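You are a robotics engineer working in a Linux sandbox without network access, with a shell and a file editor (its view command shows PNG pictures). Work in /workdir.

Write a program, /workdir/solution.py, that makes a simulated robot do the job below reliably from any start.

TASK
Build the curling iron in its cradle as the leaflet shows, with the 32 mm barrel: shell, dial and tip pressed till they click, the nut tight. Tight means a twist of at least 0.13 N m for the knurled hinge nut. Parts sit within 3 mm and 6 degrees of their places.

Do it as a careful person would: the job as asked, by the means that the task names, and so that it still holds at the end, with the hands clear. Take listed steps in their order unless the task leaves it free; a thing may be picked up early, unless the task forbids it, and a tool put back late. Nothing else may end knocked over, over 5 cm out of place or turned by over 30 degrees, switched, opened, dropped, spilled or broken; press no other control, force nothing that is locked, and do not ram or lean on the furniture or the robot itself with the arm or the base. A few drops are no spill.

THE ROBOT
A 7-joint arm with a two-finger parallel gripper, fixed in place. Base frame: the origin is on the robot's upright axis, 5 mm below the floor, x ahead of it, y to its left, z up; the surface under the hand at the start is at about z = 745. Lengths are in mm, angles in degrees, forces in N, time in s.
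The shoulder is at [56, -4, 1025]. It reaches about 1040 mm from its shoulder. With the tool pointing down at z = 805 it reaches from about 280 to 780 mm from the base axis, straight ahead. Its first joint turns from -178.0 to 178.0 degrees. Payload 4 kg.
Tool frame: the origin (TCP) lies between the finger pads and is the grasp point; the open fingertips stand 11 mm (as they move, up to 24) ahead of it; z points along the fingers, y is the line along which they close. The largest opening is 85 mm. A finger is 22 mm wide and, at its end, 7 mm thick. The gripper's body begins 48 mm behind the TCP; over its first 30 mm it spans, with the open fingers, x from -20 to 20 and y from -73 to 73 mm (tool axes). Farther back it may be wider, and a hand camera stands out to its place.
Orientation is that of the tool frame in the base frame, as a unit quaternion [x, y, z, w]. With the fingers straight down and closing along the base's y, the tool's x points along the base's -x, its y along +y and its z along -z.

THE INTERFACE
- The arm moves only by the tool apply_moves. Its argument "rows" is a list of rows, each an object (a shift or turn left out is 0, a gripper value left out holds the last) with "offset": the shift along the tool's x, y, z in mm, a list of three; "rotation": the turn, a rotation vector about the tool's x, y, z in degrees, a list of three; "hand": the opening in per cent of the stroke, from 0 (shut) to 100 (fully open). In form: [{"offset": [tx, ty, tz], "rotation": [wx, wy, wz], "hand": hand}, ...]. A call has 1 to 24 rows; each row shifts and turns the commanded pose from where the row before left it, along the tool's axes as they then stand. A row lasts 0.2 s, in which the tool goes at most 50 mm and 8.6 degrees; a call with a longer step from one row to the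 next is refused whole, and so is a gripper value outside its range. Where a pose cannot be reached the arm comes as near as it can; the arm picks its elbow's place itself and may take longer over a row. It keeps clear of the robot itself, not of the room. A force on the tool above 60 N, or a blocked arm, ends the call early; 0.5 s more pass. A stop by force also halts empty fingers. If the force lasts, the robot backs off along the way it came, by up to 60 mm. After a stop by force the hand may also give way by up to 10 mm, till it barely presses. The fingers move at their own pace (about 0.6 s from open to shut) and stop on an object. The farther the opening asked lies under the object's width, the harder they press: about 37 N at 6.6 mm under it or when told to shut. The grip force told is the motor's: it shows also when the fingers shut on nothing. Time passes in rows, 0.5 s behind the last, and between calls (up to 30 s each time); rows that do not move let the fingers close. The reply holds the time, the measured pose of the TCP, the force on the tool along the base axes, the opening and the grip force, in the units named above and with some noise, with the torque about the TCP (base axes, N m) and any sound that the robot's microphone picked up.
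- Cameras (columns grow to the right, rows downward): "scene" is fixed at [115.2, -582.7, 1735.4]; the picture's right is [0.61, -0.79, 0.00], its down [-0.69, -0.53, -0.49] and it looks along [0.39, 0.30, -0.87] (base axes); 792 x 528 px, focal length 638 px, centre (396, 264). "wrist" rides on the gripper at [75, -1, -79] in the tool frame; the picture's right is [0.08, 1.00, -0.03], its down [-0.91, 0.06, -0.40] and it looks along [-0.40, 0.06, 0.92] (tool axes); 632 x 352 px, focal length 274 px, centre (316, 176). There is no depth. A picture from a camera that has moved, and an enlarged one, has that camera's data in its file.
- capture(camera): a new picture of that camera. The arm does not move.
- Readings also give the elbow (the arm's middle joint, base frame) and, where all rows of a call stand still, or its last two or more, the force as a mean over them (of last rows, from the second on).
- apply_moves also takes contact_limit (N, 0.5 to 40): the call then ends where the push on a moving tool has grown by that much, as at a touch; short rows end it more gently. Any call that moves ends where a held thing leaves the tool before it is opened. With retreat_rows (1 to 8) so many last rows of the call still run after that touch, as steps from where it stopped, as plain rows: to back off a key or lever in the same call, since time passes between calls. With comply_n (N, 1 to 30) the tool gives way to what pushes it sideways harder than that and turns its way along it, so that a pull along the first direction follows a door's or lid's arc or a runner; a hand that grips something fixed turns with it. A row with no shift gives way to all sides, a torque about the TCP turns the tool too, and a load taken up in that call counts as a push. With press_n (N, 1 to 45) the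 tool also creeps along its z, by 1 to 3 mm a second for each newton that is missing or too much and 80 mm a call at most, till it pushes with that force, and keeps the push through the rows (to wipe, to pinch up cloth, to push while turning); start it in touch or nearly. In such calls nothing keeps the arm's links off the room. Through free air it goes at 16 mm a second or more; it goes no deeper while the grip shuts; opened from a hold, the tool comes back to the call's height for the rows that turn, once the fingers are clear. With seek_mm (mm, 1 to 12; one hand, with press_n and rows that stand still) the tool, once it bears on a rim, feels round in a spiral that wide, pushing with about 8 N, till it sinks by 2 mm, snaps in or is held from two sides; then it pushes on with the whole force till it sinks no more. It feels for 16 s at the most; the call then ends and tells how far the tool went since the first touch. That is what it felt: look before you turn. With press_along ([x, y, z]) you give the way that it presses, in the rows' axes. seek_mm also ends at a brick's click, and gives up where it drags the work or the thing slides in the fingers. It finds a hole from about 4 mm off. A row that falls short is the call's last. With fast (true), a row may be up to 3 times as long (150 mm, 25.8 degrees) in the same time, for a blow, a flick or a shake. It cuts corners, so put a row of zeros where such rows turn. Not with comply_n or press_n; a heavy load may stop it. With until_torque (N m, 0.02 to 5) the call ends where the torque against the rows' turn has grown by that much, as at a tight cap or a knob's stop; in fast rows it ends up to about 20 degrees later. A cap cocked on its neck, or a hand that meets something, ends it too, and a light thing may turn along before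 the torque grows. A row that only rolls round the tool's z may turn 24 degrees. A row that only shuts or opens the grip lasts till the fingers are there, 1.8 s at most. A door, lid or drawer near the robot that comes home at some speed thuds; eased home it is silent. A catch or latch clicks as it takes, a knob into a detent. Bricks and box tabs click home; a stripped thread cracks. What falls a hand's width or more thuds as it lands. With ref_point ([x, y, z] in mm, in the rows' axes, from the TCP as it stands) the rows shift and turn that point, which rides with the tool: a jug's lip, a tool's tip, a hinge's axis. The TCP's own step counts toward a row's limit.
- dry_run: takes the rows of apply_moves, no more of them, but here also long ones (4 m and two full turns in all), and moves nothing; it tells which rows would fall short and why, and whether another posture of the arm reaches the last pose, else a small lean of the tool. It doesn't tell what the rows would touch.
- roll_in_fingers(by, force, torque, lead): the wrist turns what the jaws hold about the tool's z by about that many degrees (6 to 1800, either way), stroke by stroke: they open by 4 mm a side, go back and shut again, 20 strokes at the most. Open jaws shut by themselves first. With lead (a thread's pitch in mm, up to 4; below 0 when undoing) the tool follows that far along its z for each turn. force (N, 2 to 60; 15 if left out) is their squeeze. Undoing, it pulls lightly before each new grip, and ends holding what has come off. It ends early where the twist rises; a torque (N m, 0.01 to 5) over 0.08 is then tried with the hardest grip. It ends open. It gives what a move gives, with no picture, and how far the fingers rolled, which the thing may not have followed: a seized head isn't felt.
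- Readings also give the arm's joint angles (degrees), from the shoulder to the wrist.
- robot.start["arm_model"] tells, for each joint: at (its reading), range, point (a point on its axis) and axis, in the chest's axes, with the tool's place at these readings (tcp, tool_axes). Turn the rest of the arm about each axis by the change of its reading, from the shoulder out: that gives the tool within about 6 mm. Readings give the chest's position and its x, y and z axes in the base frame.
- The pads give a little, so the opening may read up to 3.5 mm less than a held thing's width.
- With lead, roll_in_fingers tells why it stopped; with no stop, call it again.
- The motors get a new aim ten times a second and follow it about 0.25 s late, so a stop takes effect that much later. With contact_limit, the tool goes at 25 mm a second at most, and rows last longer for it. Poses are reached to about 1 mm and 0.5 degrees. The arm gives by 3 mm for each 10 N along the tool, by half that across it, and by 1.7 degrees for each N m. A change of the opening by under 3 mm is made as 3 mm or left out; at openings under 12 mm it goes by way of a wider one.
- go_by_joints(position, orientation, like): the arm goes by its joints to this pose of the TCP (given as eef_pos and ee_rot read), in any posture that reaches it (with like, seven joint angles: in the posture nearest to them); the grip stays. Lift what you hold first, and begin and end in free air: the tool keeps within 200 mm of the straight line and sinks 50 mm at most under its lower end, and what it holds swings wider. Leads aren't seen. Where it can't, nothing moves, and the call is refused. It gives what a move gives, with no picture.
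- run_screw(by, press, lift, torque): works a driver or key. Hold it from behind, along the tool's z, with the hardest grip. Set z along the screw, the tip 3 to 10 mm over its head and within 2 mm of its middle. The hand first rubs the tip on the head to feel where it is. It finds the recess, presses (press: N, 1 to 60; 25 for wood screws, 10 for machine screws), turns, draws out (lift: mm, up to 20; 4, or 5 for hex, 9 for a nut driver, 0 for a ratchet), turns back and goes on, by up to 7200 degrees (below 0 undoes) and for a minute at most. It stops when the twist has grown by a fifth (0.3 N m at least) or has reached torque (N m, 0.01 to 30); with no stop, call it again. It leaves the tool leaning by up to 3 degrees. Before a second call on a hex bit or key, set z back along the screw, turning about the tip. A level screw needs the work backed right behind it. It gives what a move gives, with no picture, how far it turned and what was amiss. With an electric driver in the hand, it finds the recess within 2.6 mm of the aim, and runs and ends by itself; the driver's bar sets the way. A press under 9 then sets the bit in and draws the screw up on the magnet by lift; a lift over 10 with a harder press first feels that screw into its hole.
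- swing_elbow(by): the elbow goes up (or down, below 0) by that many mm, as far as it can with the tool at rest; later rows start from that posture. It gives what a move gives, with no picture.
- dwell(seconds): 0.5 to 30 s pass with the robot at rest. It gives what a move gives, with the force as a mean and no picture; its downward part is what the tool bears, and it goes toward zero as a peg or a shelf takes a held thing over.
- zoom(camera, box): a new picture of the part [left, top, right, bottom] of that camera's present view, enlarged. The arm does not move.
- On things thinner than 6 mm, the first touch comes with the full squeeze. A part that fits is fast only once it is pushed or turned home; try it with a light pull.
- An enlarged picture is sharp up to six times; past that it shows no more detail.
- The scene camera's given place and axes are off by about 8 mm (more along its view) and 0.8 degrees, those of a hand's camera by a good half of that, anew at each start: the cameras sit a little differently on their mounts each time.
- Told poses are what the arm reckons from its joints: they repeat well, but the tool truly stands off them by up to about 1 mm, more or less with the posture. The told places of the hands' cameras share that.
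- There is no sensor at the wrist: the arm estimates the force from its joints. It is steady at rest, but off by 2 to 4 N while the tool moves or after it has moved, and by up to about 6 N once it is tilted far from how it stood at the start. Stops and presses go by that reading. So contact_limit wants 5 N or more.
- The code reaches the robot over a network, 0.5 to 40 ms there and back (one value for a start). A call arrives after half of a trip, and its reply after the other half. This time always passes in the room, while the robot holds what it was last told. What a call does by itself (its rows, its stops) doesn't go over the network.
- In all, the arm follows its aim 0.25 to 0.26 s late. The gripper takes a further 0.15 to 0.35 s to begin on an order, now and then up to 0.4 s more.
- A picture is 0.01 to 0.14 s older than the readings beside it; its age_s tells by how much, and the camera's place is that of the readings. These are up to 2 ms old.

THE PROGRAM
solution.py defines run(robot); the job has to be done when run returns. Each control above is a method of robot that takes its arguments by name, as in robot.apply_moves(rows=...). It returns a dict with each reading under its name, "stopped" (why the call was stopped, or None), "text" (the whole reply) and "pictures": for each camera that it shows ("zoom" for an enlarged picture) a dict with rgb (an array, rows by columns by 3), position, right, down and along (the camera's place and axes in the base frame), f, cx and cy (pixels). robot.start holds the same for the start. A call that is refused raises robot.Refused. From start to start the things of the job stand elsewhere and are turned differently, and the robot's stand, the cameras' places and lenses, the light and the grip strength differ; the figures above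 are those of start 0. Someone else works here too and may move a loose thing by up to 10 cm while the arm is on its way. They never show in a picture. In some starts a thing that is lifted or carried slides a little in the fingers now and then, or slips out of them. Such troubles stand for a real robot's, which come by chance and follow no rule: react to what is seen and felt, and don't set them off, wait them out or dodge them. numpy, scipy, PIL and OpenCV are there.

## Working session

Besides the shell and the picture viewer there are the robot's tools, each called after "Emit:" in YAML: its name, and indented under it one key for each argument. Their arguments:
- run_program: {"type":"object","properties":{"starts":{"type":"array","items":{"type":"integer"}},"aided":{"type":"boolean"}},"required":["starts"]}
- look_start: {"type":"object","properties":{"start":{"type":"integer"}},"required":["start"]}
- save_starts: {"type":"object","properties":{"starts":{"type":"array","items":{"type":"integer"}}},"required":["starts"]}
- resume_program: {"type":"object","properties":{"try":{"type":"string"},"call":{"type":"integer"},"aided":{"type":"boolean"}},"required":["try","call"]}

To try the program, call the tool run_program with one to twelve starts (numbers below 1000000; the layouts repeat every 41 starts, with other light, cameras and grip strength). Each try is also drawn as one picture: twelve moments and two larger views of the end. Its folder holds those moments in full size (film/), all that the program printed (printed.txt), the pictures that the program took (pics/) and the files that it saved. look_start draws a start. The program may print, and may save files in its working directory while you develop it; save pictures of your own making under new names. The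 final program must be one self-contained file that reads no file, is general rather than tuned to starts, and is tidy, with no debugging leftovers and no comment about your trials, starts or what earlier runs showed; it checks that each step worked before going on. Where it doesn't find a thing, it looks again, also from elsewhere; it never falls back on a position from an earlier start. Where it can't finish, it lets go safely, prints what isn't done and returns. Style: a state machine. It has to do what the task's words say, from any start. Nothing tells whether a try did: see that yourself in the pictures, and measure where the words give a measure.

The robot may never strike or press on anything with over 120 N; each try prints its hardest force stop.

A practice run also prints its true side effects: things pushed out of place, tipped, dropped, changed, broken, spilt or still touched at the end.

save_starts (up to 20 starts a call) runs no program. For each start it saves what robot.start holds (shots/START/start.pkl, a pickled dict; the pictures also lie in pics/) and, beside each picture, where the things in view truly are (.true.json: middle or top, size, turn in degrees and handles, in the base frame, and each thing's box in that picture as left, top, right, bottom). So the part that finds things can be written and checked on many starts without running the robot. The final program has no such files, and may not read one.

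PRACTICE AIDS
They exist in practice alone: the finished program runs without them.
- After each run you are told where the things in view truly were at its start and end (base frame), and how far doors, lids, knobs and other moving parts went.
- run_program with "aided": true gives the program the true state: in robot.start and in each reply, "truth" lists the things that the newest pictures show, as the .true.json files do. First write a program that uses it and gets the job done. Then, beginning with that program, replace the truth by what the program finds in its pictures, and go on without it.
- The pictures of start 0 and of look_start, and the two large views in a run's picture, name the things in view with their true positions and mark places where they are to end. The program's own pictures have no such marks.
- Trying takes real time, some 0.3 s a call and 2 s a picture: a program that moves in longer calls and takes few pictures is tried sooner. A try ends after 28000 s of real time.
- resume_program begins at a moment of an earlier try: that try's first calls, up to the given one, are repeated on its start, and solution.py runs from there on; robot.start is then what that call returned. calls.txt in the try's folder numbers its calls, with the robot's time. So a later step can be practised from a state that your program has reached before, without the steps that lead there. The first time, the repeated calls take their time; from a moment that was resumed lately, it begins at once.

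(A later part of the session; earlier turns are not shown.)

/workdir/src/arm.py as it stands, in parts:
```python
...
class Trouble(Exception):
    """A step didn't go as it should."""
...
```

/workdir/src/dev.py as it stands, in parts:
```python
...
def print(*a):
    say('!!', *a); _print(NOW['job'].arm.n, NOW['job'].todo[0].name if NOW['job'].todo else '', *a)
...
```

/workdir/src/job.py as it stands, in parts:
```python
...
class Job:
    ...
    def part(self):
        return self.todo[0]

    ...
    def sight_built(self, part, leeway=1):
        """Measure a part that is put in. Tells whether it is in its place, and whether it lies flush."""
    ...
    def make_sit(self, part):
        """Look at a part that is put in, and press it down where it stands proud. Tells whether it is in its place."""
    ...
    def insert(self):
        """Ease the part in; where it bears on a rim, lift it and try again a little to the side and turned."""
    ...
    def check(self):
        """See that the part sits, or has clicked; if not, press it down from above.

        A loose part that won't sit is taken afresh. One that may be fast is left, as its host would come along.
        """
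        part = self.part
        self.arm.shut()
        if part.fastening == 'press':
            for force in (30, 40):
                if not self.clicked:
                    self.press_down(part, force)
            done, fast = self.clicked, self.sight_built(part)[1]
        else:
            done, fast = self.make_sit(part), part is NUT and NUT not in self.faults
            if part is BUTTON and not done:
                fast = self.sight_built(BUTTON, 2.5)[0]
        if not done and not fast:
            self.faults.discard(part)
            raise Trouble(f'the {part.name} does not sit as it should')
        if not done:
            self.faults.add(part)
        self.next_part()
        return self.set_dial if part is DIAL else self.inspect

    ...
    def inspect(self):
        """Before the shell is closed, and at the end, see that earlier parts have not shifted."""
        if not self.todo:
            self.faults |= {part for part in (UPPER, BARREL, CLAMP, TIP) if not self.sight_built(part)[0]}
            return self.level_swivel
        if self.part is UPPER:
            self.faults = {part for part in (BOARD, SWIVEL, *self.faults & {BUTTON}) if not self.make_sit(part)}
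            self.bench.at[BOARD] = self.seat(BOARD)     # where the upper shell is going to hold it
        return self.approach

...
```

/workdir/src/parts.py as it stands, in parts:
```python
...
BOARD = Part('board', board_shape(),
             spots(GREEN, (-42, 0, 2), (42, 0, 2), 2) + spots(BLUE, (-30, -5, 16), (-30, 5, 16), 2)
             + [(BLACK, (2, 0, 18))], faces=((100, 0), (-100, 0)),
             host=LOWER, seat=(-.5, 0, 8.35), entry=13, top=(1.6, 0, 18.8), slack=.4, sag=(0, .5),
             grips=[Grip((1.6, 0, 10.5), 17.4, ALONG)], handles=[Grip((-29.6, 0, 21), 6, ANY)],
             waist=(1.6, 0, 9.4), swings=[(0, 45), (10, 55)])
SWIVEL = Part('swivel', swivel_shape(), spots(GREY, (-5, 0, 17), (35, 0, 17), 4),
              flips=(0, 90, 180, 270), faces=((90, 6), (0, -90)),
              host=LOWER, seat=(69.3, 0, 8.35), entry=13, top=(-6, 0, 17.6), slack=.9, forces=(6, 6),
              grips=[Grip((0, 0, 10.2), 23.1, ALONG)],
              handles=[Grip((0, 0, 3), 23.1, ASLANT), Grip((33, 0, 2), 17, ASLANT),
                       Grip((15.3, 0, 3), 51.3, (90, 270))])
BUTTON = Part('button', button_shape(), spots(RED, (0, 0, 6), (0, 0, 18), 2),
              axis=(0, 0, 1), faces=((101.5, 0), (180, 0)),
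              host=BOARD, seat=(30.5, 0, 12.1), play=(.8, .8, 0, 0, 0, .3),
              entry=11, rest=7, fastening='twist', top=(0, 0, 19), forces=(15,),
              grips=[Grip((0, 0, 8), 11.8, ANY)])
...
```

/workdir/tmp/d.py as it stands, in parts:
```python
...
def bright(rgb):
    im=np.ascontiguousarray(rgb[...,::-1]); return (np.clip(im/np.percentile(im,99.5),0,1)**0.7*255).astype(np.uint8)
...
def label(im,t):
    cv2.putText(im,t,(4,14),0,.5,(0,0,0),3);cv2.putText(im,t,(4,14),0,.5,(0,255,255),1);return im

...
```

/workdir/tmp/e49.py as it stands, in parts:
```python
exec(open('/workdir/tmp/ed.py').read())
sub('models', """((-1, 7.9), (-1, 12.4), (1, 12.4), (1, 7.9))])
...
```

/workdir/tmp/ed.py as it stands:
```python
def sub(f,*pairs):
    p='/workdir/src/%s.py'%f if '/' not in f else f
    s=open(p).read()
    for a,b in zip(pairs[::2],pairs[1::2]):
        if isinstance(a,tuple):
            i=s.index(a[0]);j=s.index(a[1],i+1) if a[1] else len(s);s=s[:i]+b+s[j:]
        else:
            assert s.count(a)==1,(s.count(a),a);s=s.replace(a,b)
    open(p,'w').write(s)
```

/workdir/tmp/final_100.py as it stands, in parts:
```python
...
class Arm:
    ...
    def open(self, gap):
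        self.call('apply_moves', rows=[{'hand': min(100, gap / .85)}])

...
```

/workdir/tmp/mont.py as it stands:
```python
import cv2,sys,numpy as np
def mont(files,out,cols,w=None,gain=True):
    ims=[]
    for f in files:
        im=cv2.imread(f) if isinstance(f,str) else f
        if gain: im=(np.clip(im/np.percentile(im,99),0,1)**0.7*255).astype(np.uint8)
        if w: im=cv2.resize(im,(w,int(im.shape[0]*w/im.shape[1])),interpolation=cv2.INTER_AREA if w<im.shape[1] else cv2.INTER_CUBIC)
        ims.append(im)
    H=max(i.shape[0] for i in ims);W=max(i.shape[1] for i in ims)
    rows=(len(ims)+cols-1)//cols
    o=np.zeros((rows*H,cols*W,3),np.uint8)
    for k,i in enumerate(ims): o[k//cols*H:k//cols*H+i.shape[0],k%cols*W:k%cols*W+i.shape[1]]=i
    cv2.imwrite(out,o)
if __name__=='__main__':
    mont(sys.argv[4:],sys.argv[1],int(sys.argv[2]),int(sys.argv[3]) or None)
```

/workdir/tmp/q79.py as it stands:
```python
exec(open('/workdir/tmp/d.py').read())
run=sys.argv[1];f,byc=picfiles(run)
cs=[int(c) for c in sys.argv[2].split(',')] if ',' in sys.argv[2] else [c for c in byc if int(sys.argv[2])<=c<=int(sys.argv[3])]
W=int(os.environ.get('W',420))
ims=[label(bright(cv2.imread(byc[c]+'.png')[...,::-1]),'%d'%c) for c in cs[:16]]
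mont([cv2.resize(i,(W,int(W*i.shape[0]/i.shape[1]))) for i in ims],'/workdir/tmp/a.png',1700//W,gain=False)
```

Emit:
run_program:
  starts: [447,448,449,450,451,452,453,454,455,456,457,458]

```text
start 447: the program ran to its end; ended at 1014 s after 744 calls; force stops 0; side effects: none; picture: runs/103_start447/film.png
truly, at the start (base frame, mm): lower handle shell middle [417.0, -613.0, 768.0], turned -106.0 degrees; medium barrel middle [525.0, 152.0, 760.0], turned 73.0 degrees; control board middle [319.0, -489.0, 761.0], turned -89.0 degrees; cord swivel middle [208.0, -433.0, 752.0], turned 135.0 degrees; power button middle [202.0, -562.0, 753.0], turned -179.0 degrees; iron clamp middle [338.0, -173.0, 757.0], turned -88.0 degrees; upper handle shell middle [525.0, -583.0, 752.0], turned -86.0 degrees; heat dial middle [381.0, 161.0, 751.0], turned -122.0 degrees; knurled hinge nut middle [305.0, -20.0, 751.0], turned -154.0 degrees; cool tip middle [363.0, 261.0, 759.0], turned -134.0 degrees
truly, at the end (base frame, mm): lower handle shell middle [465.0, -295.0, 785.0], turned -103.0 degrees; medium barrel middle [496.0, -155.0, 778.0], turned 173.0 degrees; cord swivel middle [443.0, -392.0, 777.0], turned -103.0 degrees; power button middle [456.0, -338.0, 790.0], turned -102.0 degrees; iron clamp middle [464.0, -226.0, 787.0], turned -103.0 degrees; upper handle shell middle [462.0, -309.0, 786.0], turned -103.0 degrees; heat dial middle [468.0, -279.0, 802.0], turned -103.0 degrees; knurled hinge nut middle [484.0, -209.0, 806.0], turned -74.0 degrees; cool tip middle [518.0, -58.0, 778.0], turned -164.0 degrees
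The curling iron is built.

start 448: the program ran to its end; ended at 1022 s after 706 calls; force stops 0; side effects: none; picture: runs/103_start448/film.png
truly, at the start (base frame, mm): lower handle shell middle [270.0, -718.0, 755.0], turned 130.0 degrees; medium barrel middle [706.0, -181.0, 747.0], turned 31.0 degrees; control board middle [131.0, -566.0, 748.0], turned 85.0 degrees; cord swivel middle [51.0, -523.0, 739.0], turned 37.0 degrees; power button middle [562.0, -306.0, 740.0], turned 71.0 degrees; iron clamp middle [263.0, -376.0, 744.0], turned -138.0 degrees; upper handle shell middle [0.0, -701.0, 739.0], turned -89.0 degrees; heat dial middle [324.0, -660.0, 737.0], turned -103.0 degrees; knurled hinge nut middle [503.0, -148.0, 737.0], turned -26.0 degrees; cool tip middle [616.0, -40.0, 746.0], turned 175.0 degrees
truly, at the end (base frame, mm): lower handle shell middle [394.0, -514.0, 772.0], turned -139.0 degrees; medium barrel middle [503.0, -419.0, 765.0], turned 132.0 degrees; cord swivel middle [320.0, -579.0, 764.0], turned -139.0 degrees; iron clamp middle [434.0, -457.0, 774.0], turned -139.0 degrees; upper handle shell middle [384.0, -523.0, 773.0], turned -139.0 degrees; heat dial middle [406.0, -503.0, 789.0], turned -139.0 degrees; knurled hinge nut middle [461.0, -456.0, 793.0], turned 16.0 degrees; cool tip middle [578.0, -353.0, 764.0], turned 171.0 degrees
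The curling iron is built.

start 449: the program ran to its end; ended at 1047 s after 729 calls; force stops 0; side effects: none; picture: runs/103_start449/film.png
truly, at the start (base frame, mm): lower handle shell middle [485.0, -585.0, 761.0], turned 54.0 degrees; medium barrel middle [627.0, -239.0, 753.0], turned 50.0 degrees; control board middle [267.0, -841.0, 755.0], turned 33.0 degrees; cord swivel middle [150.0, -499.0, 746.0], turned -98.0 degrees; power button middle [404.0, -174.0, 746.0], turned 148.0 degrees; iron clamp middle [332.0, -384.0, 750.0], turned 40.0 degrees; upper handle shell middle [61.0, -668.0, 745.0], turned 88.0 degrees; heat dial middle [132.0, -611.0, 744.0], turned 65.0 degrees; knurled hinge nut middle [469.0, -152.0, 744.0], turned -169.0 degrees; cool tip middle [521.0, -155.0, 752.0], turned 147.0 degrees
truly, at the end (base frame, mm): lower handle shell middle [377.0, -563.0, 778.0], turned -132.0 degrees; medium barrel middle [474.0, -457.0, 771.0], turned -78.0 degrees; cord swivel middle [311.0, -637.0, 770.0], turned -132.0 degrees; iron clamp middle [410.0, -503.0, 780.0], turned -133.0 degrees; upper handle shell middle [368.0, -574.0, 779.0], turned -132.0 degrees; heat dial middle [389.0, -552.0, 795.0], turned -133.0 degrees; knurled hinge nut middle [436.0, -498.0, 800.0], turned -119.0 degrees; cool tip middle [541.0, -383.0, 771.0], turned -168.0 degrees
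The curling iron is built.

start 450: the program ran to its end; ended at 1126 s after 819 calls; force stops 0; side effects: none; picture: runs/103_start450/film.png
truly, at the start (base frame, mm): lower handle shell middle [583.0, -443.0, 767.0], turned -110.0 degrees; medium barrel middle [618.0, 234.0, 759.0], turned 75.0 degrees; control board middle [405.0, -441.0, 760.0], turned 135.0 degrees; cord swivel middle [357.0, -311.0, 751.0], turned -102.0 degrees; power button middle [383.0, 86.0, 752.0], turned 54.0 degrees; iron clamp middle [548.0, -164.0, 757.0], turned -145.0 degrees; upper handle shell middle [692.0, -426.0, 751.0], turned -67.0 degrees; heat dial middle [357.0, -93.0, 749.0], turned -144.0 degrees; knurled hinge nut middle [460.0, -295.0, 749.0], turned 17.0 degrees; cool tip middle [464.0, 364.0, 758.0], turned 162.0 degrees
truly, at the end (base frame, mm): lower handle shell middle [569.0, -147.0, 784.0], turned -101.0 degrees; medium barrel middle [595.0, -6.0, 777.0], turned 171.0 degrees; cord swivel middle [551.0, -245.0, 776.0], turned -101.0 degrees; iron clamp middle [565.0, -79.0, 786.0], turned -101.0 degrees; upper handle shell middle [567.0, -161.0, 785.0], turned -101.0 degrees; heat dial middle [572.0, -132.0, 801.0], turned -101.0 degrees; knurled hinge nut middle [585.0, -61.0, 805.0], turned 96.0 degrees; cool tip middle [613.0, 92.0, 776.0], turned -9.0 degrees
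carry: the board slid in the fingers
carry: the upper shell slid in the fingers
The curling iron is built.

start 451: the program ran to its end; ended at 1095 s after 750 calls; force stops 0; side effects: none; picture: runs/103_start451/film.png
truly, at the start (base frame, mm): lower handle shell middle [649.0, -541.0, 769.0], turned -119.0 degrees; medium barrel middle [582.0, 131.0, 761.0], turned 78.0 degrees; control board middle [418.0, -504.0, 763.0], turned -120.0 degrees; cord swivel middle [647.0, -274.0, 754.0], turned 130.0 degrees; power button middle [550.0, -446.0, 754.0], turned 54.0 degrees; iron clamp middle [392.0, -220.0, 758.0], turned -77.0 degrees; upper handle shell middle [498.0, -544.0, 753.0], turned -114.0 degrees; heat dial middle [640.0, 15.0, 752.0], turned 147.0 degrees; knurled hinge nut middle [487.0, 310.0, 752.0], turned 162.0 degrees; cool tip middle [453.0, 186.0, 760.0], turned -147.0 degrees
truly, at the end (base frame, mm): lower handle shell middle [581.0, -242.0, 786.0], turned -98.0 degrees; medium barrel middle [602.0, -100.0, 779.0], turned -107.0 degrees; cord swivel middle [567.0, -340.0, 778.0], turned -98.0 degrees; power button middle [575.0, -285.0, 791.0], turned 86.0 degrees; iron clamp middle [575.0, -174.0, 788.0], turned -99.0 degrees; upper handle shell middle [579.0, -256.0, 787.0], turned -98.0 degrees; heat dial middle [584.0, -226.0, 803.0], turned -101.0 degrees; knurled hinge nut middle [594.0, -155.0, 808.0], turned -117.0 degrees
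approach: the clamp is no longer where it was
The curling iron is built.

start 452: the program ran to its end; ended at 1039 s after 734 calls; force stops 0; side effects: none; picture: runs/103_start452/film.png
truly, at the start (base frame, mm): lower handle shell middle [555.0, -524.0, 765.0], turned 100.0 degrees; medium barrel middle [517.0, 282.0, 757.0], turned 91.0 degrees; control board middle [397.0, -456.0, 758.0], turned 124.0 degrees; cord swivel middle [324.0, -371.0, 749.0], turned -83.0 degrees; power button middle [399.0, 121.0, 750.0], turned -108.0 degrees; iron clamp middle [377.0, -111.0, 754.0], turned 107.0 degrees; upper handle shell middle [725.0, -413.0, 749.0], turned -129.0 degrees; heat dial middle [377.0, 191.0, 747.0], turned -119.0 degrees; knurled hinge nut middle [444.0, -369.0, 747.0], turned 62.0 degrees; cool tip middle [341.0, 275.0, 756.0], turned -139.0 degrees; leaflet middle [752.0, -81.0, 873.0], turned -90.0 degrees
truly, at the end (base frame, mm): lower handle shell middle [542.0, -158.0, 782.0], turned -93.0 degrees; medium barrel middle [548.0, -15.0, 775.0], turned 178.0 degrees; cord swivel middle [538.0, -258.0, 774.0], turned -93.0 degrees; power button middle [541.0, -203.0, 787.0], turned -21.0 degrees; iron clamp middle [528.0, -91.0, 784.0], turned -93.0 degrees; upper handle shell middle [541.0, -172.0, 783.0], turned -93.0 degrees; heat dial middle [543.0, -143.0, 799.0], turned -92.0 degrees; knurled hinge nut middle [546.0, -71.0, 803.0], turned 151.0 degrees; cool tip middle [553.0, 85.0, 774.0], turned -177.0 degrees; leaflet middle [752.0, -81.0, 873.0], turned -90.0 degrees
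The curling iron is built.

start 453: the program ran to its end; ended at 1042 s after 740 calls; force stops 0; side effects: none; picture: runs/103_start453/film.png
truly, at the start (base frame, mm): lower handle shell middle [357.0, -253.0, 763.0], turned -27.0 degrees; medium barrel middle [485.0, 352.0, 755.0], turned 91.0 degrees; control board middle [376.0, -341.0, 756.0], turned -44.0 degrees; cord swivel middle [512.0, -389.0, 747.0], turned -114.0 degrees; power button middle [462.0, 499.0, 748.0], turned -158.0 degrees; iron clamp middle [307.0, 35.0, 752.0], turned -85.0 degrees; upper handle shell middle [376.0, -559.0, 747.0], turned -157.0 degrees; heat dial middle [439.0, 143.0, 745.0], turned -97.0 degrees; knurled hinge nut middle [588.0, -192.0, 745.0], turned -18.0 degrees; cool tip middle [348.0, 448.0, 754.0], turned -143.0 degrees; thin barrel middle [413.0, 304.0, 753.0], turned 89.0 degrees; thick barrel middle [559.0, 283.0, 758.0], turned 70.0 degrees
truly, at the end (base frame, mm): lower handle shell middle [526.0, -84.0, 780.0], turned -93.0 degrees; medium barrel middle [533.0, 60.0, 773.0], turned -179.0 degrees; cord swivel middle [521.0, -182.0, 772.0], turned -93.0 degrees; power button middle [525.0, -128.0, 785.0], turned -72.0 degrees; iron clamp middle [512.0, -16.0, 782.0], turned -93.0 degrees; upper handle shell middle [526.0, -98.0, 781.0], turned -93.0 degrees; heat dial middle [528.0, -68.0, 797.0], turned -93.0 degrees; knurled hinge nut middle [530.0, 4.0, 801.0], turned 70.0 degrees; cool tip middle [537.0, 160.0, 772.0], turned -171.0 degrees; leaflet middle [758.0, -151.0, 871.0], turned -82.0 degrees
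The curling iron is built.

start 454: the program ran to its end; ended at 974 s after 692 calls; force stops 0; side effects: none; picture: runs/103_start454/film.png
truly, at the start (base frame, mm): lower handle shell middle [355.0, -708.0, 757.0], turned -11.0 degrees; medium barrel middle [636.0, -7.0, 749.0], turned 49.0 degrees; control board middle [318.0, -511.0, 750.0], turned -2.0 degrees; cord swivel middle [415.0, -104.0, 741.0], turned -51.0 degrees; power button middle [136.0, -463.0, 742.0], turned 93.0 degrees; iron clamp middle [290.0, -321.0, 746.0], turned -112.0 degrees; upper handle shell middle [463.0, -563.0, 741.0], turned -149.0 degrees; heat dial middle [274.0, -211.0, 739.0], turned -101.0 degrees; knurled hinge nut middle [235.0, -502.0, 739.0], turned -24.0 degrees; cool tip middle [577.0, 169.0, 748.0], turned 156.0 degrees; thin barrel middle [600.0, 47.0, 747.0], turned 41.0 degrees; leaflet middle [762.0, -442.0, 865.0], turned -121.0 degrees; thick barrel middle [753.0, -36.0, 751.0], turned 79.0 degrees
truly, at the end (base frame, mm): lower handle shell middle [457.0, -375.0, 774.0], turned -123.0 degrees; medium barrel middle [535.0, -254.0, 766.0], turned 164.0 degrees; cord swivel middle [402.0, -458.0, 766.0], turned -123.0 degrees; power button middle [434.0, -413.0, 778.0], turned 150.0 degrees; iron clamp middle [479.0, -310.0, 776.0], turned -124.0 degrees; upper handle shell middle [449.0, -387.0, 775.0], turned -123.0 degrees; heat dial middle [466.0, -363.0, 791.0], turned -123.0 degrees; knurled hinge nut middle [505.0, -301.0, 795.0], turned 34.0 degrees; cool tip middle [589.0, -171.0, 766.0], turned -153.0 degrees
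The curling iron is built.

start 455: the program ran to its end; ended at 1080 s after 761 calls; force stops 0; side effects: none; picture: runs/103_start455/film.png
truly, at the start (base frame, mm): lower handle shell middle [323.0, -603.0, 763.0], turned -107.0 degrees; medium barrel middle [516.0, -159.0, 755.0], turned 48.0 degrees; control board middle [190.0, -719.0, 756.0], turned 68.0 degrees; cord swivel middle [125.0, -641.0, 747.0], turned -130.0 degrees; power button middle [499.0, 23.0, 748.0], turned 180.0 degrees; iron clamp middle [164.0, -348.0, 752.0], turned 55.0 degrees; upper handle shell middle [226.0, -796.0, 747.0], turned -117.0 degrees; heat dial middle [86.0, -689.0, 746.0], turned -33.0 degrees; knurled hinge nut middle [237.0, -361.0, 746.0], turned 161.0 degrees; cool tip middle [362.0, -68.0, 754.0], turned 176.0 degrees
truly, at the end (base frame, mm): lower handle shell middle [293.0, -488.0, 780.0], turned -130.0 degrees; medium barrel middle [387.0, -378.0, 773.0], turned 169.0 degrees; cord swivel middle [229.0, -564.0, 772.0], turned -130.0 degrees; power button middle [265.0, -521.0, 785.0], turned -132.0 degrees; iron clamp middle [324.0, -426.0, 782.0], turned -131.0 degrees; upper handle shell middle [284.0, -499.0, 781.0], turned -130.0 degrees; heat dial middle [304.0, -475.0, 797.0], turned -130.0 degrees; knurled hinge nut middle [350.0, -421.0, 801.0], turned -149.0 degrees; cool tip middle [452.0, -302.0, 773.0], turned -54.0 degrees
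The curling iron is built.

start 456: the program ran to its end; ended at 1106 s after 752 calls; force stops 0; side effects: none; picture: runs/103_start456/film.png
truly, at the start (base frame, mm): lower handle shell middle [279.0, -845.0, 769.0], turned 38.0 degrees; medium barrel middle [534.0, -82.0, 762.0], turned 61.0 degrees; control board middle [110.0, -596.0, 763.0], turned -124.0 degrees; cord swivel middle [-12.0, -763.0, 754.0], turned 26.0 degrees; power button middle [383.0, -101.0, 754.0], turned -63.0 degrees; iron clamp middle [237.0, -378.0, 758.0], turned 76.0 degrees; upper handle shell middle [176.0, -684.0, 753.0], turned -165.0 degrees; heat dial middle [21.0, -549.0, 752.0], turned -152.0 degrees; knurled hinge nut middle [370.0, -194.0, 752.0], turned -9.0 degrees; cool tip middle [351.0, -5.0, 760.0], turned 169.0 degrees
truly, at the end (base frame, mm): lower handle shell middle [349.0, -457.0, 786.0], turned -122.0 degrees; medium barrel middle [424.0, -335.0, 779.0], turned -134.0 degrees; cord swivel middle [296.0, -541.0, 778.0], turned -122.0 degrees; iron clamp middle [369.0, -392.0, 788.0], turned -122.0 degrees; upper handle shell middle [341.0, -469.0, 788.0], turned -122.0 degrees; heat dial middle [357.0, -444.0, 803.0], turned -122.0 degrees; knurled hinge nut middle [395.0, -382.0, 808.0], turned 52.0 degrees; cool tip middle [476.0, -250.0, 779.0], turned -98.0 degrees
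The curling iron is built.

start 457: the program ran to its end; ended at 1114 s after 794 calls; force stops 0; side effects: none; picture: runs/103_start457/film.png
truly, at the start (base frame, mm): lower handle shell middle [532.0, -698.0, 764.0], turned 114.0 degrees; medium barrel middle [534.0, 119.0, 756.0], turned 85.0 degrees; control board middle [281.0, -638.0, 757.0], turned -119.0 degrees; cord swivel middle [368.0, -529.0, 748.0], turned 135.0 degrees; power button middle [462.0, -595.0, 749.0], turned -21.0 degrees; iron clamp middle [295.0, -104.0, 753.0], turned -83.0 degrees; upper handle shell middle [271.0, -378.0, 748.0], turned 70.0 degrees; heat dial middle [357.0, 84.0, 747.0], turned 56.0 degrees; knurled hinge nut middle [368.0, 286.0, 747.0], turned 33.0 degrees; cool tip middle [446.0, 271.0, 755.0], turned 167.0 degrees
truly, at the end (base frame, mm): lower handle shell middle [457.0, -296.0, 781.0], turned -105.0 degrees; medium barrel middle [493.0, -157.0, 774.0], turned 168.0 degrees; cord swivel middle [433.0, -392.0, 773.0], turned -104.0 degrees; power button middle [447.0, -338.0, 786.0], turned 55.0 degrees; iron clamp middle [459.0, -228.0, 783.0], turned -104.0 degrees; upper handle shell middle [454.0, -310.0, 782.0], turned -104.0 degrees; heat dial middle [462.0, -280.0, 798.0], turned -105.0 degrees; knurled hinge nut middle [480.0, -211.0, 802.0], turned 109.0 degrees; cool tip middle [519.0, -61.0, 774.0], turned -20.0 degrees; leaflet middle [646.0, -366.0, 872.0], turned -118.0 degrees
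approach: the upper shell is no longer where it was
The curling iron is built.

start 458: the program ran to its end; ended at 1520 s after 1255 calls; force stops 0; side effects: none; picture: runs/103_start458/film.png
truly, at the start (base frame, mm): lower handle shell middle [498.0, -455.0, 756.0], turned -116.0 degrees; medium barrel middle [534.0, -136.0, 748.0], turned 66.0 degrees; control board middle [49.0, -570.0, 750.0], turned -164.0 degrees; cord swivel middle [55.0, -672.0, 741.0], turned 9.0 degrees; power button middle [110.0, -628.0, 741.0], turned -98.0 degrees; iron clamp middle [219.0, -394.0, 745.0], turned 96.0 degrees; upper handle shell middle [303.0, -738.0, 740.0], turned -109.0 degrees; heat dial middle [334.0, -176.0, 739.0], turned -16.0 degrees; knurled hinge nut middle [349.0, -77.0, 739.0], turned -116.0 degrees; cool tip middle [434.0, 11.0, 747.0], turned -173.0 degrees
truly, at the end (base frame, mm): lower handle shell middle [351.0, -475.0, 773.0], turned -125.0 degrees; medium barrel middle [433.0, -356.0, 766.0], turned -120.0 degrees; control board middle [174.0, -619.0, 750.0], turned -50.0 degrees; cord swivel middle [295.0, -557.0, 765.0], turned -125.0 degrees; power button middle [194.0, -642.0, 754.0], turned 30.0 degrees; iron clamp middle [219.0, -394.0, 745.0], turned 96.0 degrees; upper handle shell middle [303.0, -738.0, 740.0], turned -109.0 degrees; heat dial middle [334.0, -176.0, 739.0], turned -16.0 degrees; knurled hinge nut middle [349.0, -77.0, 739.0], turned -116.0 degrees; cool tip middle [434.0, 11.0, 747.0], turned -173.0 degrees
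check: the button does not sit as it should
approach: the button is no longer where it was
insert: the button does not go in
approach: the button is no longer where it was
approach: the button is no longer where it was
approach: the button is no longer where it was
approach: the button is no longer where it was
approach: the button is no longer where it was
insert: the button does not go in
Not done: button, upper shell, dial, clamp, nut, tip.
```

```bash
cd /workdir && awk '$NF=="zoom"||$NF=="capture"{printf "%s%s(%d) ", substr($NF,1,1),$1,$2}' runs/103_start458/calls.txt | tr ' ' '\n' | awk -F'[cz(]' '$2>290 && $2<560' | tr '\n' ' '; cat tmp/mid.py; cat src/dev.py
```

```text
z291(368) c292(369) z307(382) z308(382) c329(405) z330(405) z333(407) c342(423) z343(423) z346(426) z350(430) z353(435) z361(442) z365(449) c366(449) z367(449) z368(450) c390(484) z391(484) z395(487) c403(502) z404(502) z408(505) c411(508) z412(508) z415(511) z420(518) c427(526) c430(529) c433(531) z436(534) z439(538) z442(541) c449(555) c452(559) c456(563) c459(566) c463(570) c467(574) c470(577) c473(580) c476(583) c479(585) c482(588) c485(592) z490(606) z491(606) z492(608) z497(621) z498(621) z503(636) z504(636) z507(642) c512(652) c515(655) c518(663) z519(663) z522(666) z526(670) z529(675) z538(683) z541(686) c542(687) z543(687) z544(687) z554(696) # mid.py START PART: a dev build that begins afresh in the middle of a try of the final build
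import sys,pickle,os,base64,zlib
s=pickle.load(open(f'/workdir/shots/{sys.argv[1]}/start.pkl','rb'))
s=dict(s,truth=None,pictures={'wrist':dict(s['pictures']['wrist'],rgb=None)})
open('/workdir/tmp/_from.py','w').write("""
import base64,zlib
FROM = %s
_run = run
def run(robot):
    s = pickle.loads(zlib.decompress(base64.b64decode(%r)))
    s['pictures']['wrist']['rgb'] = np.zeros((352, 632, 3), np.uint8)
    now, robot.start, init = robot.start, s, Arm.__init__
    def begin(self, robot):
        init(self, robot); self._read(now); self.aim = self.pose
    Arm.__init__ = begin
    _run(robot)
"""%(sys.argv[2],base64.b64encode(zlib.compress(pickle.dumps(s)))))
os.system('/workdir/build.sh dev.py ../tmp/_from.py ../tmp/x26.py')


# ---- development hooks
import pickle, time, sys, os, traceback
np.set_printoptions(precision=2, suppress=True, linewidth=200)
LOG, LINES, NOW = [], [], {'state': ''}
def say(*a): LINES.append(' '.join(str(x) for x in a))
_print = print
def print(*a):
    say('!!', *a); _print(NOW['job'].arm.n, NOW['job'].todo[0].name if NOW['job'].todo else '', *a)
def xyy(T): return np.r_[T[:3, 3], Rotation.from_matrix(T[:3, :3]).as_euler('ZYX', degrees=True)]
_call, _shot = Arm.call, Arm.shot
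def call(self, name, **a):
    self.n = getattr(self, 'n', 0) + 1
    r = _call(self, name, **a)
    if r.get('truth'): self.truth = r['truth']
    if name not in ('capture', 'zoom'):
        base = 'clock eef_pos ee_rot ft_force moment finger_gap gripper_force joint elbow chest mean joints stopped truth'.split()
        extra = [l for l in r['text'].split('\n') if l.strip() and l.split(':')[0].split()[0] not in base]
        job = NOW['job']; fine = NOW.get('state') in FINE
        if name != 'swing_elbow' and (extra or r['stopped'] or (fine and 'contact_limit' in a) or a.get('rows', [{}])[0].get('hand') == 0 and NOW.get('state') == 'take'):
            e = ''
            if fine: e = 'err %s rot %s' % (job.bench.at[CRADLE][:3, :3].T @ (self.pose - job.goal)[:3, 3], change(job.goal, self.pose, job.bench.at[CRADLE])[3:].round(1))
            say('     ', self.n, name[:5], a.get('contact_limit', ''), e, 'F', r.get('mean force', r['ft_force']), 'gap', r['finger_gap'], (r['stopped'] or '').split(': the force on the tool changed')[0], ' | '.join(extra))
    return r
FINE = ('insert', 'press', 'screw', 'release', 'check', 'lay', 'twist')
def shot(self, box=None):
    s = _shot(self, box)
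    self.k = getattr(self, 'k', 0) + 1
    s.meta = dict(k=self.k, n=self.n, kind='wrist' if box is None else 'zoom', T=self.pose, gap=self.gap, fix=self.camera_fix)
    return s
Arm.call, Arm.shot = call, shot
ALL = [CRADLE, LEAFLET, COLUMN, *PLAINEST_FIRST]
BYSHAPE = {id(t.shape): t for t in ALL}
BYSHAPE.update({id(t.peg): Thing('peg ' + t.name, t.peg) for t in STEPS if t.peg})
def record(tag, shots, thing, T, fit):
    LOG.append(dict(tag=tag, shots=[s.meta for s in shots], name=thing.name, T=fit.pose, T0=T, share=fit.share, part=NOW['job'].todo[0].name if NOW['job'].todo else '', state=NOW['state'],
                    hiders=[(BYSHAPE[id(s)].name, K) for s, K in shots[0].hiders[1:] if id(s) in BYSHAPE] if shots else [], truth=getattr(NOW['job'].arm, 'truth', None)))
    job = NOW['job']; F = T
    if tag == 'sight_held': F = pose(T[:3, 3], job.arm.pose[:3, :3])
    say('   #%d' % (len(LOG) - 1), tag, thing.name, len(shots), '%.2f' % fit.share, change(T, fit.pose, F))
_refine, _match, _calibrate = refine, match, calibrate
def refine(shots, shape, T, *a, **k):
    fit = _refine(shots, shape, T, *a, **k); tag = sys._getframe(1).f_code.co_name
    if tag == '<genexpr>': tag = sys._getframe(2).f_code.co_name
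    if tag == 'from_two_sides': tag = sys._getframe(3).f_code.co_name
    if tag == 'sight_built': T = NOW['job'].seat(BYSHAPE[id(shape)])
    if tag == 'sight_held': T = NOW['job'].arm.pose @ NOW['job'].held
    if tag == 'sight_host': T = NOW['job'].bench.at[NOW['job'].part.host]
    if hasattr(Job, tag) and id(shape) in BYSHAPE: record(tag, shots, BYSHAPE[id(shape)], T, fit)
    return fit
def match(shots, thing, T, *a, **k):
    fit = _match(shots, thing, T, *a, **k); tag = sys._getframe(1).f_code.co_name
    if hasattr(Job, tag): record(tag, shots, thing, T[0], fit)
    return fit
def calibrate(*a):
    r = _calibrate(*a); say('   calib', xyy(r[0])[:4], change(np.eye(4), r[1]), '%.2f' % r[2]); return r
def traced(name):
    inner = getattr(Job, name)
    def state(self):
        NOW['state'] = name; t = time.process_time()
        more = ''
        if name == 'take': more = 'polar %s final %s opening %s width %s' % (self.arm.kinematics.polar(self.goal).round(), self.grasp.final, self.grasp.opening, self.grasp.width)
        say(getattr(self.arm, 'n', 0), 't%.0f cpu%.0f' % (self.arm.reply['clock'], t), name.upper(), self.todo[0].name if self.todo else '', more)
        SNAPS.append(snapshot(self, name))
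        return inner(self)
    state.__name__ = name
    setattr(Job, name, state)
SNAPS = []
def snapshot(job, state):
    d = {k: v for k, v in vars(job).items() if k not in ('arm', 'bench', 'todo', 'overview', 'failed', 'grasp', 'find_cradle', 'faults')}
    return pickle.loads(pickle.dumps(dict(n=getattr(job.arm, 'n', 0), state=state, job=d, todo=[p.name for p in job.todo], grasp=job.grasp and tuple(job.grasp), at={t.name: T for t, T in job.bench.at.items()}, table=job.bench.table,
        outline=job.bench.outline, fix=job.arm.camera_fix, aim=job.arm.aim, mount=job.arm.mount, start=NOW['start'])))
_names = list(vars(Job))
for _n in _names[_names.index('find_cradle'):]:
    if not _n.startswith('_') and _n not in ('sits_well', 'let_go'): traced(_n)
def run(robot):
    S = globals().get('RESUME')
    if S:
        now = robot.start; robot.start = dict(S['start']); robot.start['pictures'] = {'wrist': dict(S['start']['pictures']['wrist'], rgb=np.zeros((352, 632, 3), np.uint8))}
    NOW['start'] = dict(robot.start, truth=None, pictures={'wrist': dict(robot.start['pictures']['wrist'], rgb=None)})
    job = NOW['job'] = Job(robot)
    if S:
        by = {t.name: t for t in ALL}; a = job.arm; a._read(now); a.aim, a.camera_fix, a.n = S['aim'], S['fix'], S['n']
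        vars(job).update(S['job']); job.todo = [by[n] for n in S['todo']]; job.grasp = S['grasp'] and Grasp(*S['grasp'])
        job.bench.at = {by[n]: T for n, T in S['at'].items()}; job.bench.table = S['table']; job.bench.outline = S['outline'] if 'outline' in S else cv2.convexHull(np.float32(np.vstack([np.array(S['covered']) + d for d in ((50, 0), (-50, 0), (0, 50), (0, -50))])))
        job.find_cradle = getattr(job, S['state'])
    global PATIENCE; PATIENCE = 6
    try: job.run()
    except Exception: print(traceback.format_exc()[-900:])
    finally:
        _print('cpu %.0f' % time.process_time())
        pickle.dump(LOG, open('log.pkl', 'wb')); pickle.dump(SNAPS, open('snaps.pkl', 'wb')); open('log.txt', 'w').write('\n'.join(LINES) + '\n')
```

```bash
cd /workdir && sed -n 365,422p runs/103_start458/calls.txt | awk '{printf "%s %s %s; ", $1,$2,substr($4,1,3)}'; python3 tmp/q79.py 103_458 365,367,368,391,395,404,408,412,415,420,427,430
```

```text
365 449.8 zoo; 366 449.9 cap; 367 449.9 zoo; 368 450.0 zoo; 369 450.8 app; 370 451.5 app; 371 452.3 app; 372 453.0 app; 373 453.7 app; 374 456.0 app; 375 458.1 app; 376 460.3 app; 377 462.4 app; 378 464.6 app; 379 466.7 app; 380 468.8 app; 381 471.2 app; 382 473.3 app; 383 474.2 app; 384 476.7 app; 385 477.8 app; 386 478.6 app; 387 479.7 app; 388 482.9 app; 389 484.0 dwe; 390 484.0 cap; 391 484.1 zoo; 392 485.5 app; 393 486.2 app; 394 487.4 dwe; 395 487.4 zoo; 396 488.3 app; 397 491.5 app; 398 494.0 app; 399 496.2 app; 400 497.8 app; 401 501.0 app; 402 502.2 dwe; 403 502.2 cap; 404 502.3 zoo; 405 503.7 app; 406 504.4 app; 407 505.5 dwe; 408 505.6 zoo; 409 507.2 app; 410 508.3 dwe; 411 508.4 cap; 412 508.5 zoo; 413 509.9 app; 414 511.0 dwe; 415 511.0 zoo; 416 513.3 app; 417 516.4 app; 418 517.7 swi; 419 518.8 dwe; 420 518.8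 zoo; 421 520.1 app; 422 521.2 app; 
```

View /workdir/tmp/a.png

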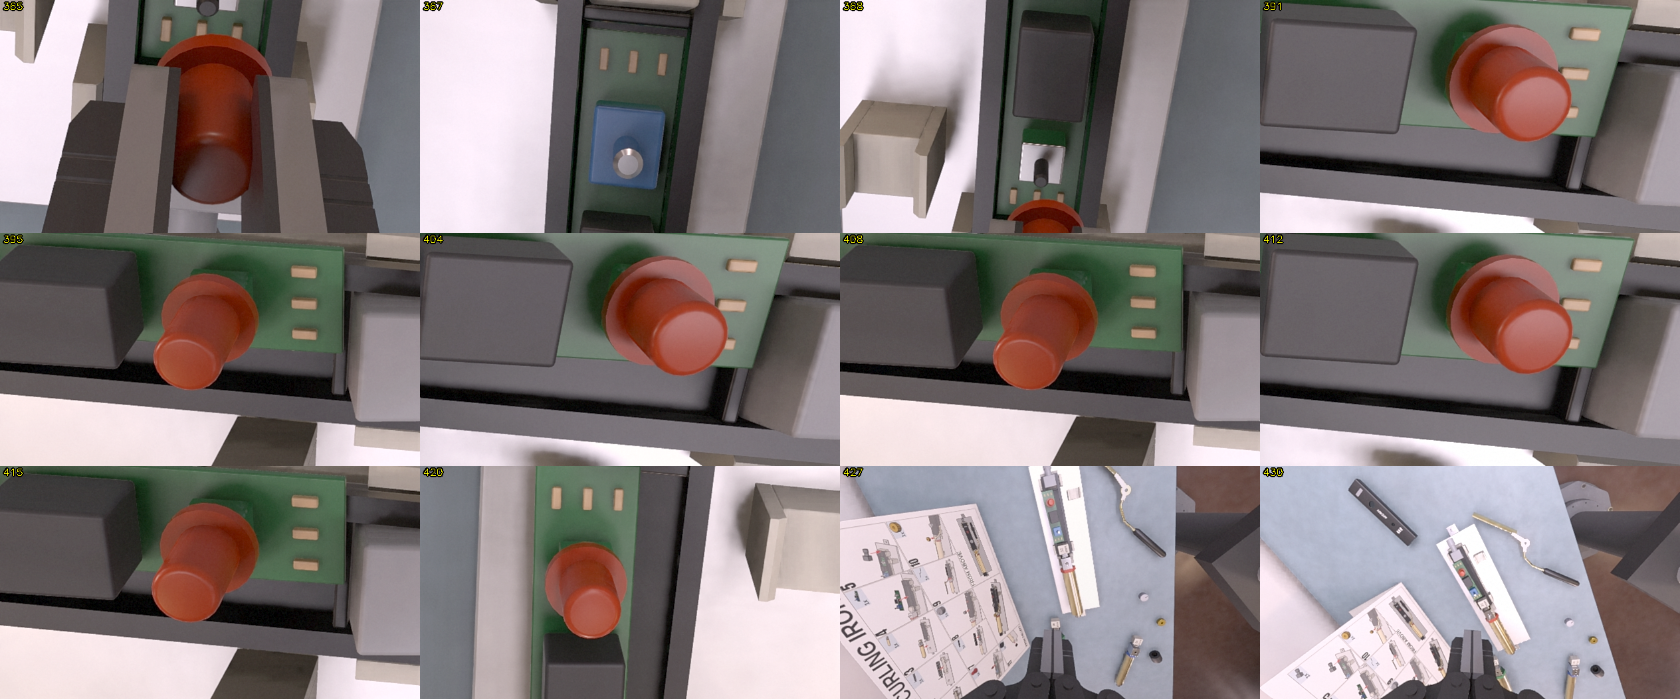

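```bash
cd /workdir && cat > solution.py <<'E'
def run(robot):
    def show(t, r):
        print(t, r['eef_pos'], r['ft_force'], r['moment'], r['finger_gap'], [(x['name'], x['centre'], x['yaw'], x['tilt']) for x in r.get('truth') or [] if 'board' in x['name'] or 'button' in x['name']])
    show('start', robot.start)
    show('c', robot.capture(camera='wrist'))
    show('z', robot.zoom(camera='wrist', box=[190, 100, 442, 240]))
    show('open', robot.apply_moves(rows=[{'hand': 19.8 / .85}]))
    show('c', robot.capture(camera='wrist'))
    for i in range(3):
        show('up', robot.apply_moves(rows=[{'offset': [0, 0, -8]}]))
        show('c', robot.capture(camera='wrist'))
E
```

```text
(no output)
```

Emit:
resume_program:
  try: "103_start458"
  call: 383
  aided: true

```text
start 458: the program crashed; ended at 474 s after 1 calls; force stops 0; side effects: mi button is still touched; picture: runs/104_start458/film.png
truly, at the start (base frame, mm): lower handle shell middle [498.0, -455.0, 756.0], turned -116.0 degrees; medium barrel middle [534.0, -136.0, 748.0], turned 66.0 degrees; control board middle [49.0, -570.0, 750.0], turned -164.0 degrees; cord swivel middle [55.0, -672.0, 741.0], turned 9.0 degrees; power button middle [110.0, -628.0, 741.0], turned -98.0 degrees; iron clamp middle [219.0, -394.0, 745.0], turned 96.0 degrees; upper handle shell middle [303.0, -738.0, 740.0], turned -109.0 degrees; heat dial middle [334.0, -176.0, 739.0], turned -16.0 degrees; knurled hinge nut middle [349.0, -77.0, 739.0], turned -116.0 degrees; cool tip middle [434.0, 11.0, 747.0], turned -173.0 degrees
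truly, at the end (base frame, mm): lower handle shell middle [351.0, -476.0, 773.0], turned -125.0 degrees; medium barrel middle [433.0, -356.0, 766.0], turned -141.0 degrees; control board middle [344.0, -488.0, 775.0], turned -125.0 degrees; cord swivel middle [295.0, -558.0, 764.0], turned -125.0 degrees; power button middle [326.0, -513.0, 778.0], turned -43.0 degrees; iron clamp middle [219.0, -394.0, 745.0], turned 96.0 degrees; heat dial middle [334.0, -176.0, 739.0], turned -16.0 degrees; knurled hinge nut middle [349.0, -77.0, 739.0], turned -116.0 degrees; cool tip middle [434.0, 11.0, 747.0], turned -173.0 degrees; leaflet middle [642.0, -520.0, 865.0], turned -123.0 degrees; thick barrel middle [609.0, -231.0, 751.0], turned 43.0 degrees
start [325.3, -512.6, 800.7] [-0.4, 0.0, 5.2] [0.05, 0.02, 0.08] 11.5 [('control board', [344.0, -488.0, 775.0], -125.0, 0), ('power button', [326.0, -513.0, 778.0], -43.0, 0)]
Traceback (most recent call last):
  File "solution.py", line 5, in run
    show('c', robot.capture(camera='wrist'))
    ~~~~^^^^^^^^^^^^^^^^^^^^^^^^^^^^^^^^^^^^
  File "solution.py", line 3, in show
    print(t, r['eef_pos'], r['ft_force'], r['moment'], r['finger_gap'], [(x['name'], x['centre'], x['yaw'], x['tilt']) for x in r.get('truth') or [] if 'board' in x['name'] or 'button' in x['name']])
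             ~^^^^^^^^^^^
KeyError: 'eef_pos'
```

```bash
cd /workdir && sed -i "s/r\['eef_pos'\], r\['ft_force'\], r\['moment'\], r\['finger_gap'\]/*map(r.get, ('eef_pos', 'ft_force', 'finger_gap'))/" solution.py && cat solution.py | head -3
```

```text
def run(robot):
    def show(t, r):
        print(t, *map(r.get, ('eef_pos', 'ft_force', 'finger_gap')), [(x['name'], x['centre'], x['yaw'], x['tilt']) for x in r.get('truth') or [] if 'board' in x['name'] or 'button' in x['name']])
```

Emit:
resume_program:
  try: "103_start458"
  call: 383
  aided: true

```text
start 458: the program ran to its end; ended at 479 s after 10 calls; force stops 0; side effects: none; picture: runs/105_start458/film.png
truly, at the start (base frame, mm): lower handle shell middle [498.0, -455.0, 756.0], turned -116.0 degrees; medium barrel middle [534.0, -136.0, 748.0], turned 66.0 degrees; control board middle [49.0, -570.0, 750.0], turned -164.0 degrees; cord swivel middle [55.0, -672.0, 741.0], turned 9.0 degrees; power button middle [110.0, -628.0, 741.0], turned -98.0 degrees; iron clamp middle [219.0, -394.0, 745.0], turned 96.0 degrees; upper handle shell middle [303.0, -738.0, 740.0], turned -109.0 degrees; heat dial middle [334.0, -176.0, 739.0], turned -16.0 degrees; knurled hinge nut middle [349.0, -77.0, 739.0], turned -116.0 degrees; cool tip middle [434.0, 11.0, 747.0], turned -173.0 degrees
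truly, at the end (base frame, mm): lower handle shell middle [351.0, -476.0, 773.0], turned -125.0 degrees; medium barrel middle [433.0, -356.0, 766.0], turned -124.0 degrees; control board middle [344.0, -487.0, 775.0], turned -125.0 degrees; cord swivel middle [295.0, -558.0, 765.0], turned -125.0 degrees; power button middle [327.0, -513.0, 778.0], turned -43.0 degrees; iron clamp middle [219.0, -394.0, 745.0], turned 96.0 degrees; upper handle shell middle [303.0, -738.0, 740.0], turned -109.0 degrees; heat dial middle [334.0, -176.0, 739.0], turned -16.0 degrees; knurled hinge nut middle [349.0, -77.0, 739.0], turned -116.0 degrees; cool tip middle [434.0, 11.0, 747.0], turned -173.0 degrees; leaflet middle [642.0, -520.0, 865.0], turned -123.0 degrees; thick barrel middle [609.0, -231.0, 751.0], turned 43.0 degrees
start [325.3, -512.6, 800.7] [-0.4, 0.0, 5.2] 11.5 [('control board', [344.0, -488.0, 775.0], -125.0, 0), ('power button', [326.0, -513.0, 778.0], -43.0, 0)]
c None None None [('control board', [344.0, -488.0, 775.0], -125.0, 0), ('power button', [326.0, -513.0, 778.0], -43.0, 0)]
z None None None [('control board', [344.0, -488.0, 775.0], -125.0, 0), ('power button', [326.0, -513.0, 778.0], -43.0, 0)]
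open [325.1, -512.5, 800.0] [-0.4, -0.1, 4.2] 20.4 [('control board', [344.0, -488.0, 775.0], -125.0, 3), ('power button', [328.0, -514.0, 779.0], -43.0, 3)]
c None None None [('control board', [344.0, -488.0, 775.0], -125.0, 3), ('power button', [328.0, -514.0, 779.0], -43.0, 3)]
up [325.0, -512.2, 807.5] [-1.4, -0.6, -0.6] 20.4 [('control board', [345.0, -488.0, 782.0], -125.0, 5), ('power button', [328.0, -514.0, 786.0], -43.0, 4)]
c None None None [('control board', [345.0, -488.0, 782.0], -125.0, 5), ('power button', [328.0, -514.0, 786.0], -43.0, 4)]
up [325.7, -512.6, 815.9] [-0.1, -1.1, 0.0] 20.4 [('control board', [344.0, -487.0, 775.0], -125.0, 0), ('power button', [327.0, -513.0, 778.0], -43.0, 0)]
c None None None [('control board', [344.0, -487.0, 775.0], -125.0, 0), ('power button', [327.0, -513.0, 778.0], -43.0, 0)]
up [325.4, -511.6, 823.9] [-0.4, -0.9, -0.2] 20.4 [('control board', [344.0, -487.0, 775.0], -125.0, 0), ('power button', [327.0, -513.0, 778.0], -43.0, 0)]
c None None None [('control board', [344.0, -487.0, 775.0], -125.0, 0), ('power button', [327.0, -513.0, 778.0], -43.0, 0)]
```

```bash
cd /workdir && cp tmp/final_100.py solution.py && python3 - <<'E'
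exec(open('/workdir/tmp/d.py').read())
f=sorted(glob.glob('runs/105_start458/pics/*.png'),key=lambda s:int(os.path.basename(s).split('_')[0]))
f=[x for x in f if 'scene' not in x][-6:]
mont([label(bright(cv2.imread(x)[...,::-1]),os.path.basename(x)) for x in f],'/workdir/tmp/a.png',3,gain=False)
E
```

```text
(no output)
```

View /workdir/tmp/a.png

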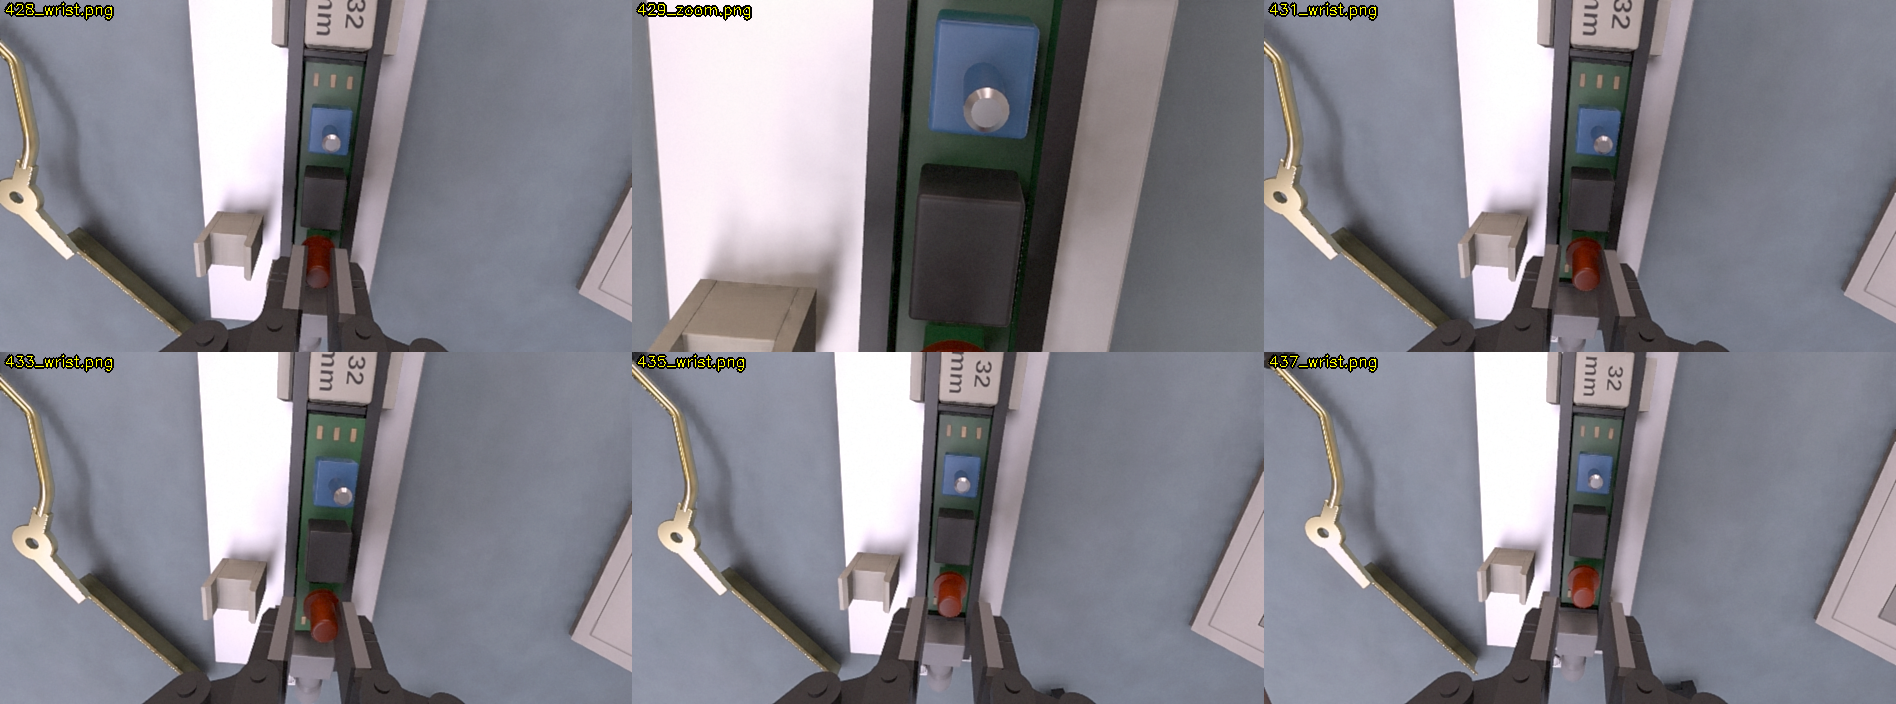

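```bash
cd /workdir && cat tmp/x26.py && cat tmp/res.py && cat > tmp/e50.py <<'E'
exec(open('/workdir/tmp/ed.py').read())
sub('job', """            if part is BUTTON and not done:
                fast = self.sight_built(BUTTON, 2.5)[0]
""", """            if part is BUTTON and not done:     # if it clings to a pad, it draws the board out of its place
                fast = self.sight_built(BUTTON, 2.5)[0] or not self.sight_built(BOARD)[0]
""",
'''        """Before the shell is closed, and at the end, see that earlier parts have not shifted."""
''', '''        """Before the shell is closed, and at the end, see that earlier parts have not shifted.

        A board or swivel that has come out is put in once more.
        """
''',
"""            self.faults = {part for part in (BOARD, SWIVEL, *self.faults & {BUTTON}) if not self.make_sit(part)}
""", """            for part in (BOARD, SWIVEL, *self.faults & {BUTTON}):
                if self.make_sit(part):
                    self.faults.discard(part)
                elif part not in self.faults:
                    self.faults.add(part)
                    self.todo.insert(0, part)
                    raise Trouble(f'the {part.name} has come out of its place')
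""")
E
python3 tmp/e50.py
```

```text
# practice only: begin afresh in the middle of a try, with the earlier parts taken as built; stop after that part
_stock, _ap = Job.take_stock, Job.approach
def take_stock(self):
    global PLAINEST_FIRST
    k = STEPS.index(FROM); self.todo = STEPS[k:]
    for p in STEPS[:k]: self.bench.at[p] = self.seat(p)
    PLAINEST_FIRST = [p for p in PLAINEST_FIRST if p not in STEPS[:k]]
    return _stock(self)
def approach(self):
    return _ap(self) if self.part is FROM else None
Job.take_stock, Job.approach = take_stock, approach
_unwind = Job.unwind
# res.py RUN STATE PARTNAME [k] [extra files]: build a solution that resumes there
import sys,pickle,glob,os,base64,zlib
a=sys.argv[1].split('_');d=glob.glob('/workdir/runs/%03d_'%int(a[0])+('start'+a[1] if len(a)>1 else '*'))[0]
S=[s for s in pickle.load(open(d+'/snaps.pkl','rb')) if s['state']==sys.argv[2] and sys.argv[3] in (s['todo']+['end'])[0]]
rest=sys.argv[4:];k=int(rest.pop(0)) if rest and rest[0].lstrip('-').isdigit() else 0
S=S[k]
open('/workdir/tmp/_res.py','w').write("\nimport base64,zlib\nRESUME = pickle.loads(zlib.decompress(base64.b64decode(%r)))\n"%base64.b64encode(zlib.compress(pickle.dumps(S))))
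os.system('/workdir/build.sh dev.py ../tmp/_res.py '+' '.join('../'+r for r in rest));print(os.path.basename(d),S['n'])
```

Emit:
save_starts:
  starts: [458]

```text
shots/458: start.pkl, pics/000_scene.true.json, pics/000_wrist.true.json
```

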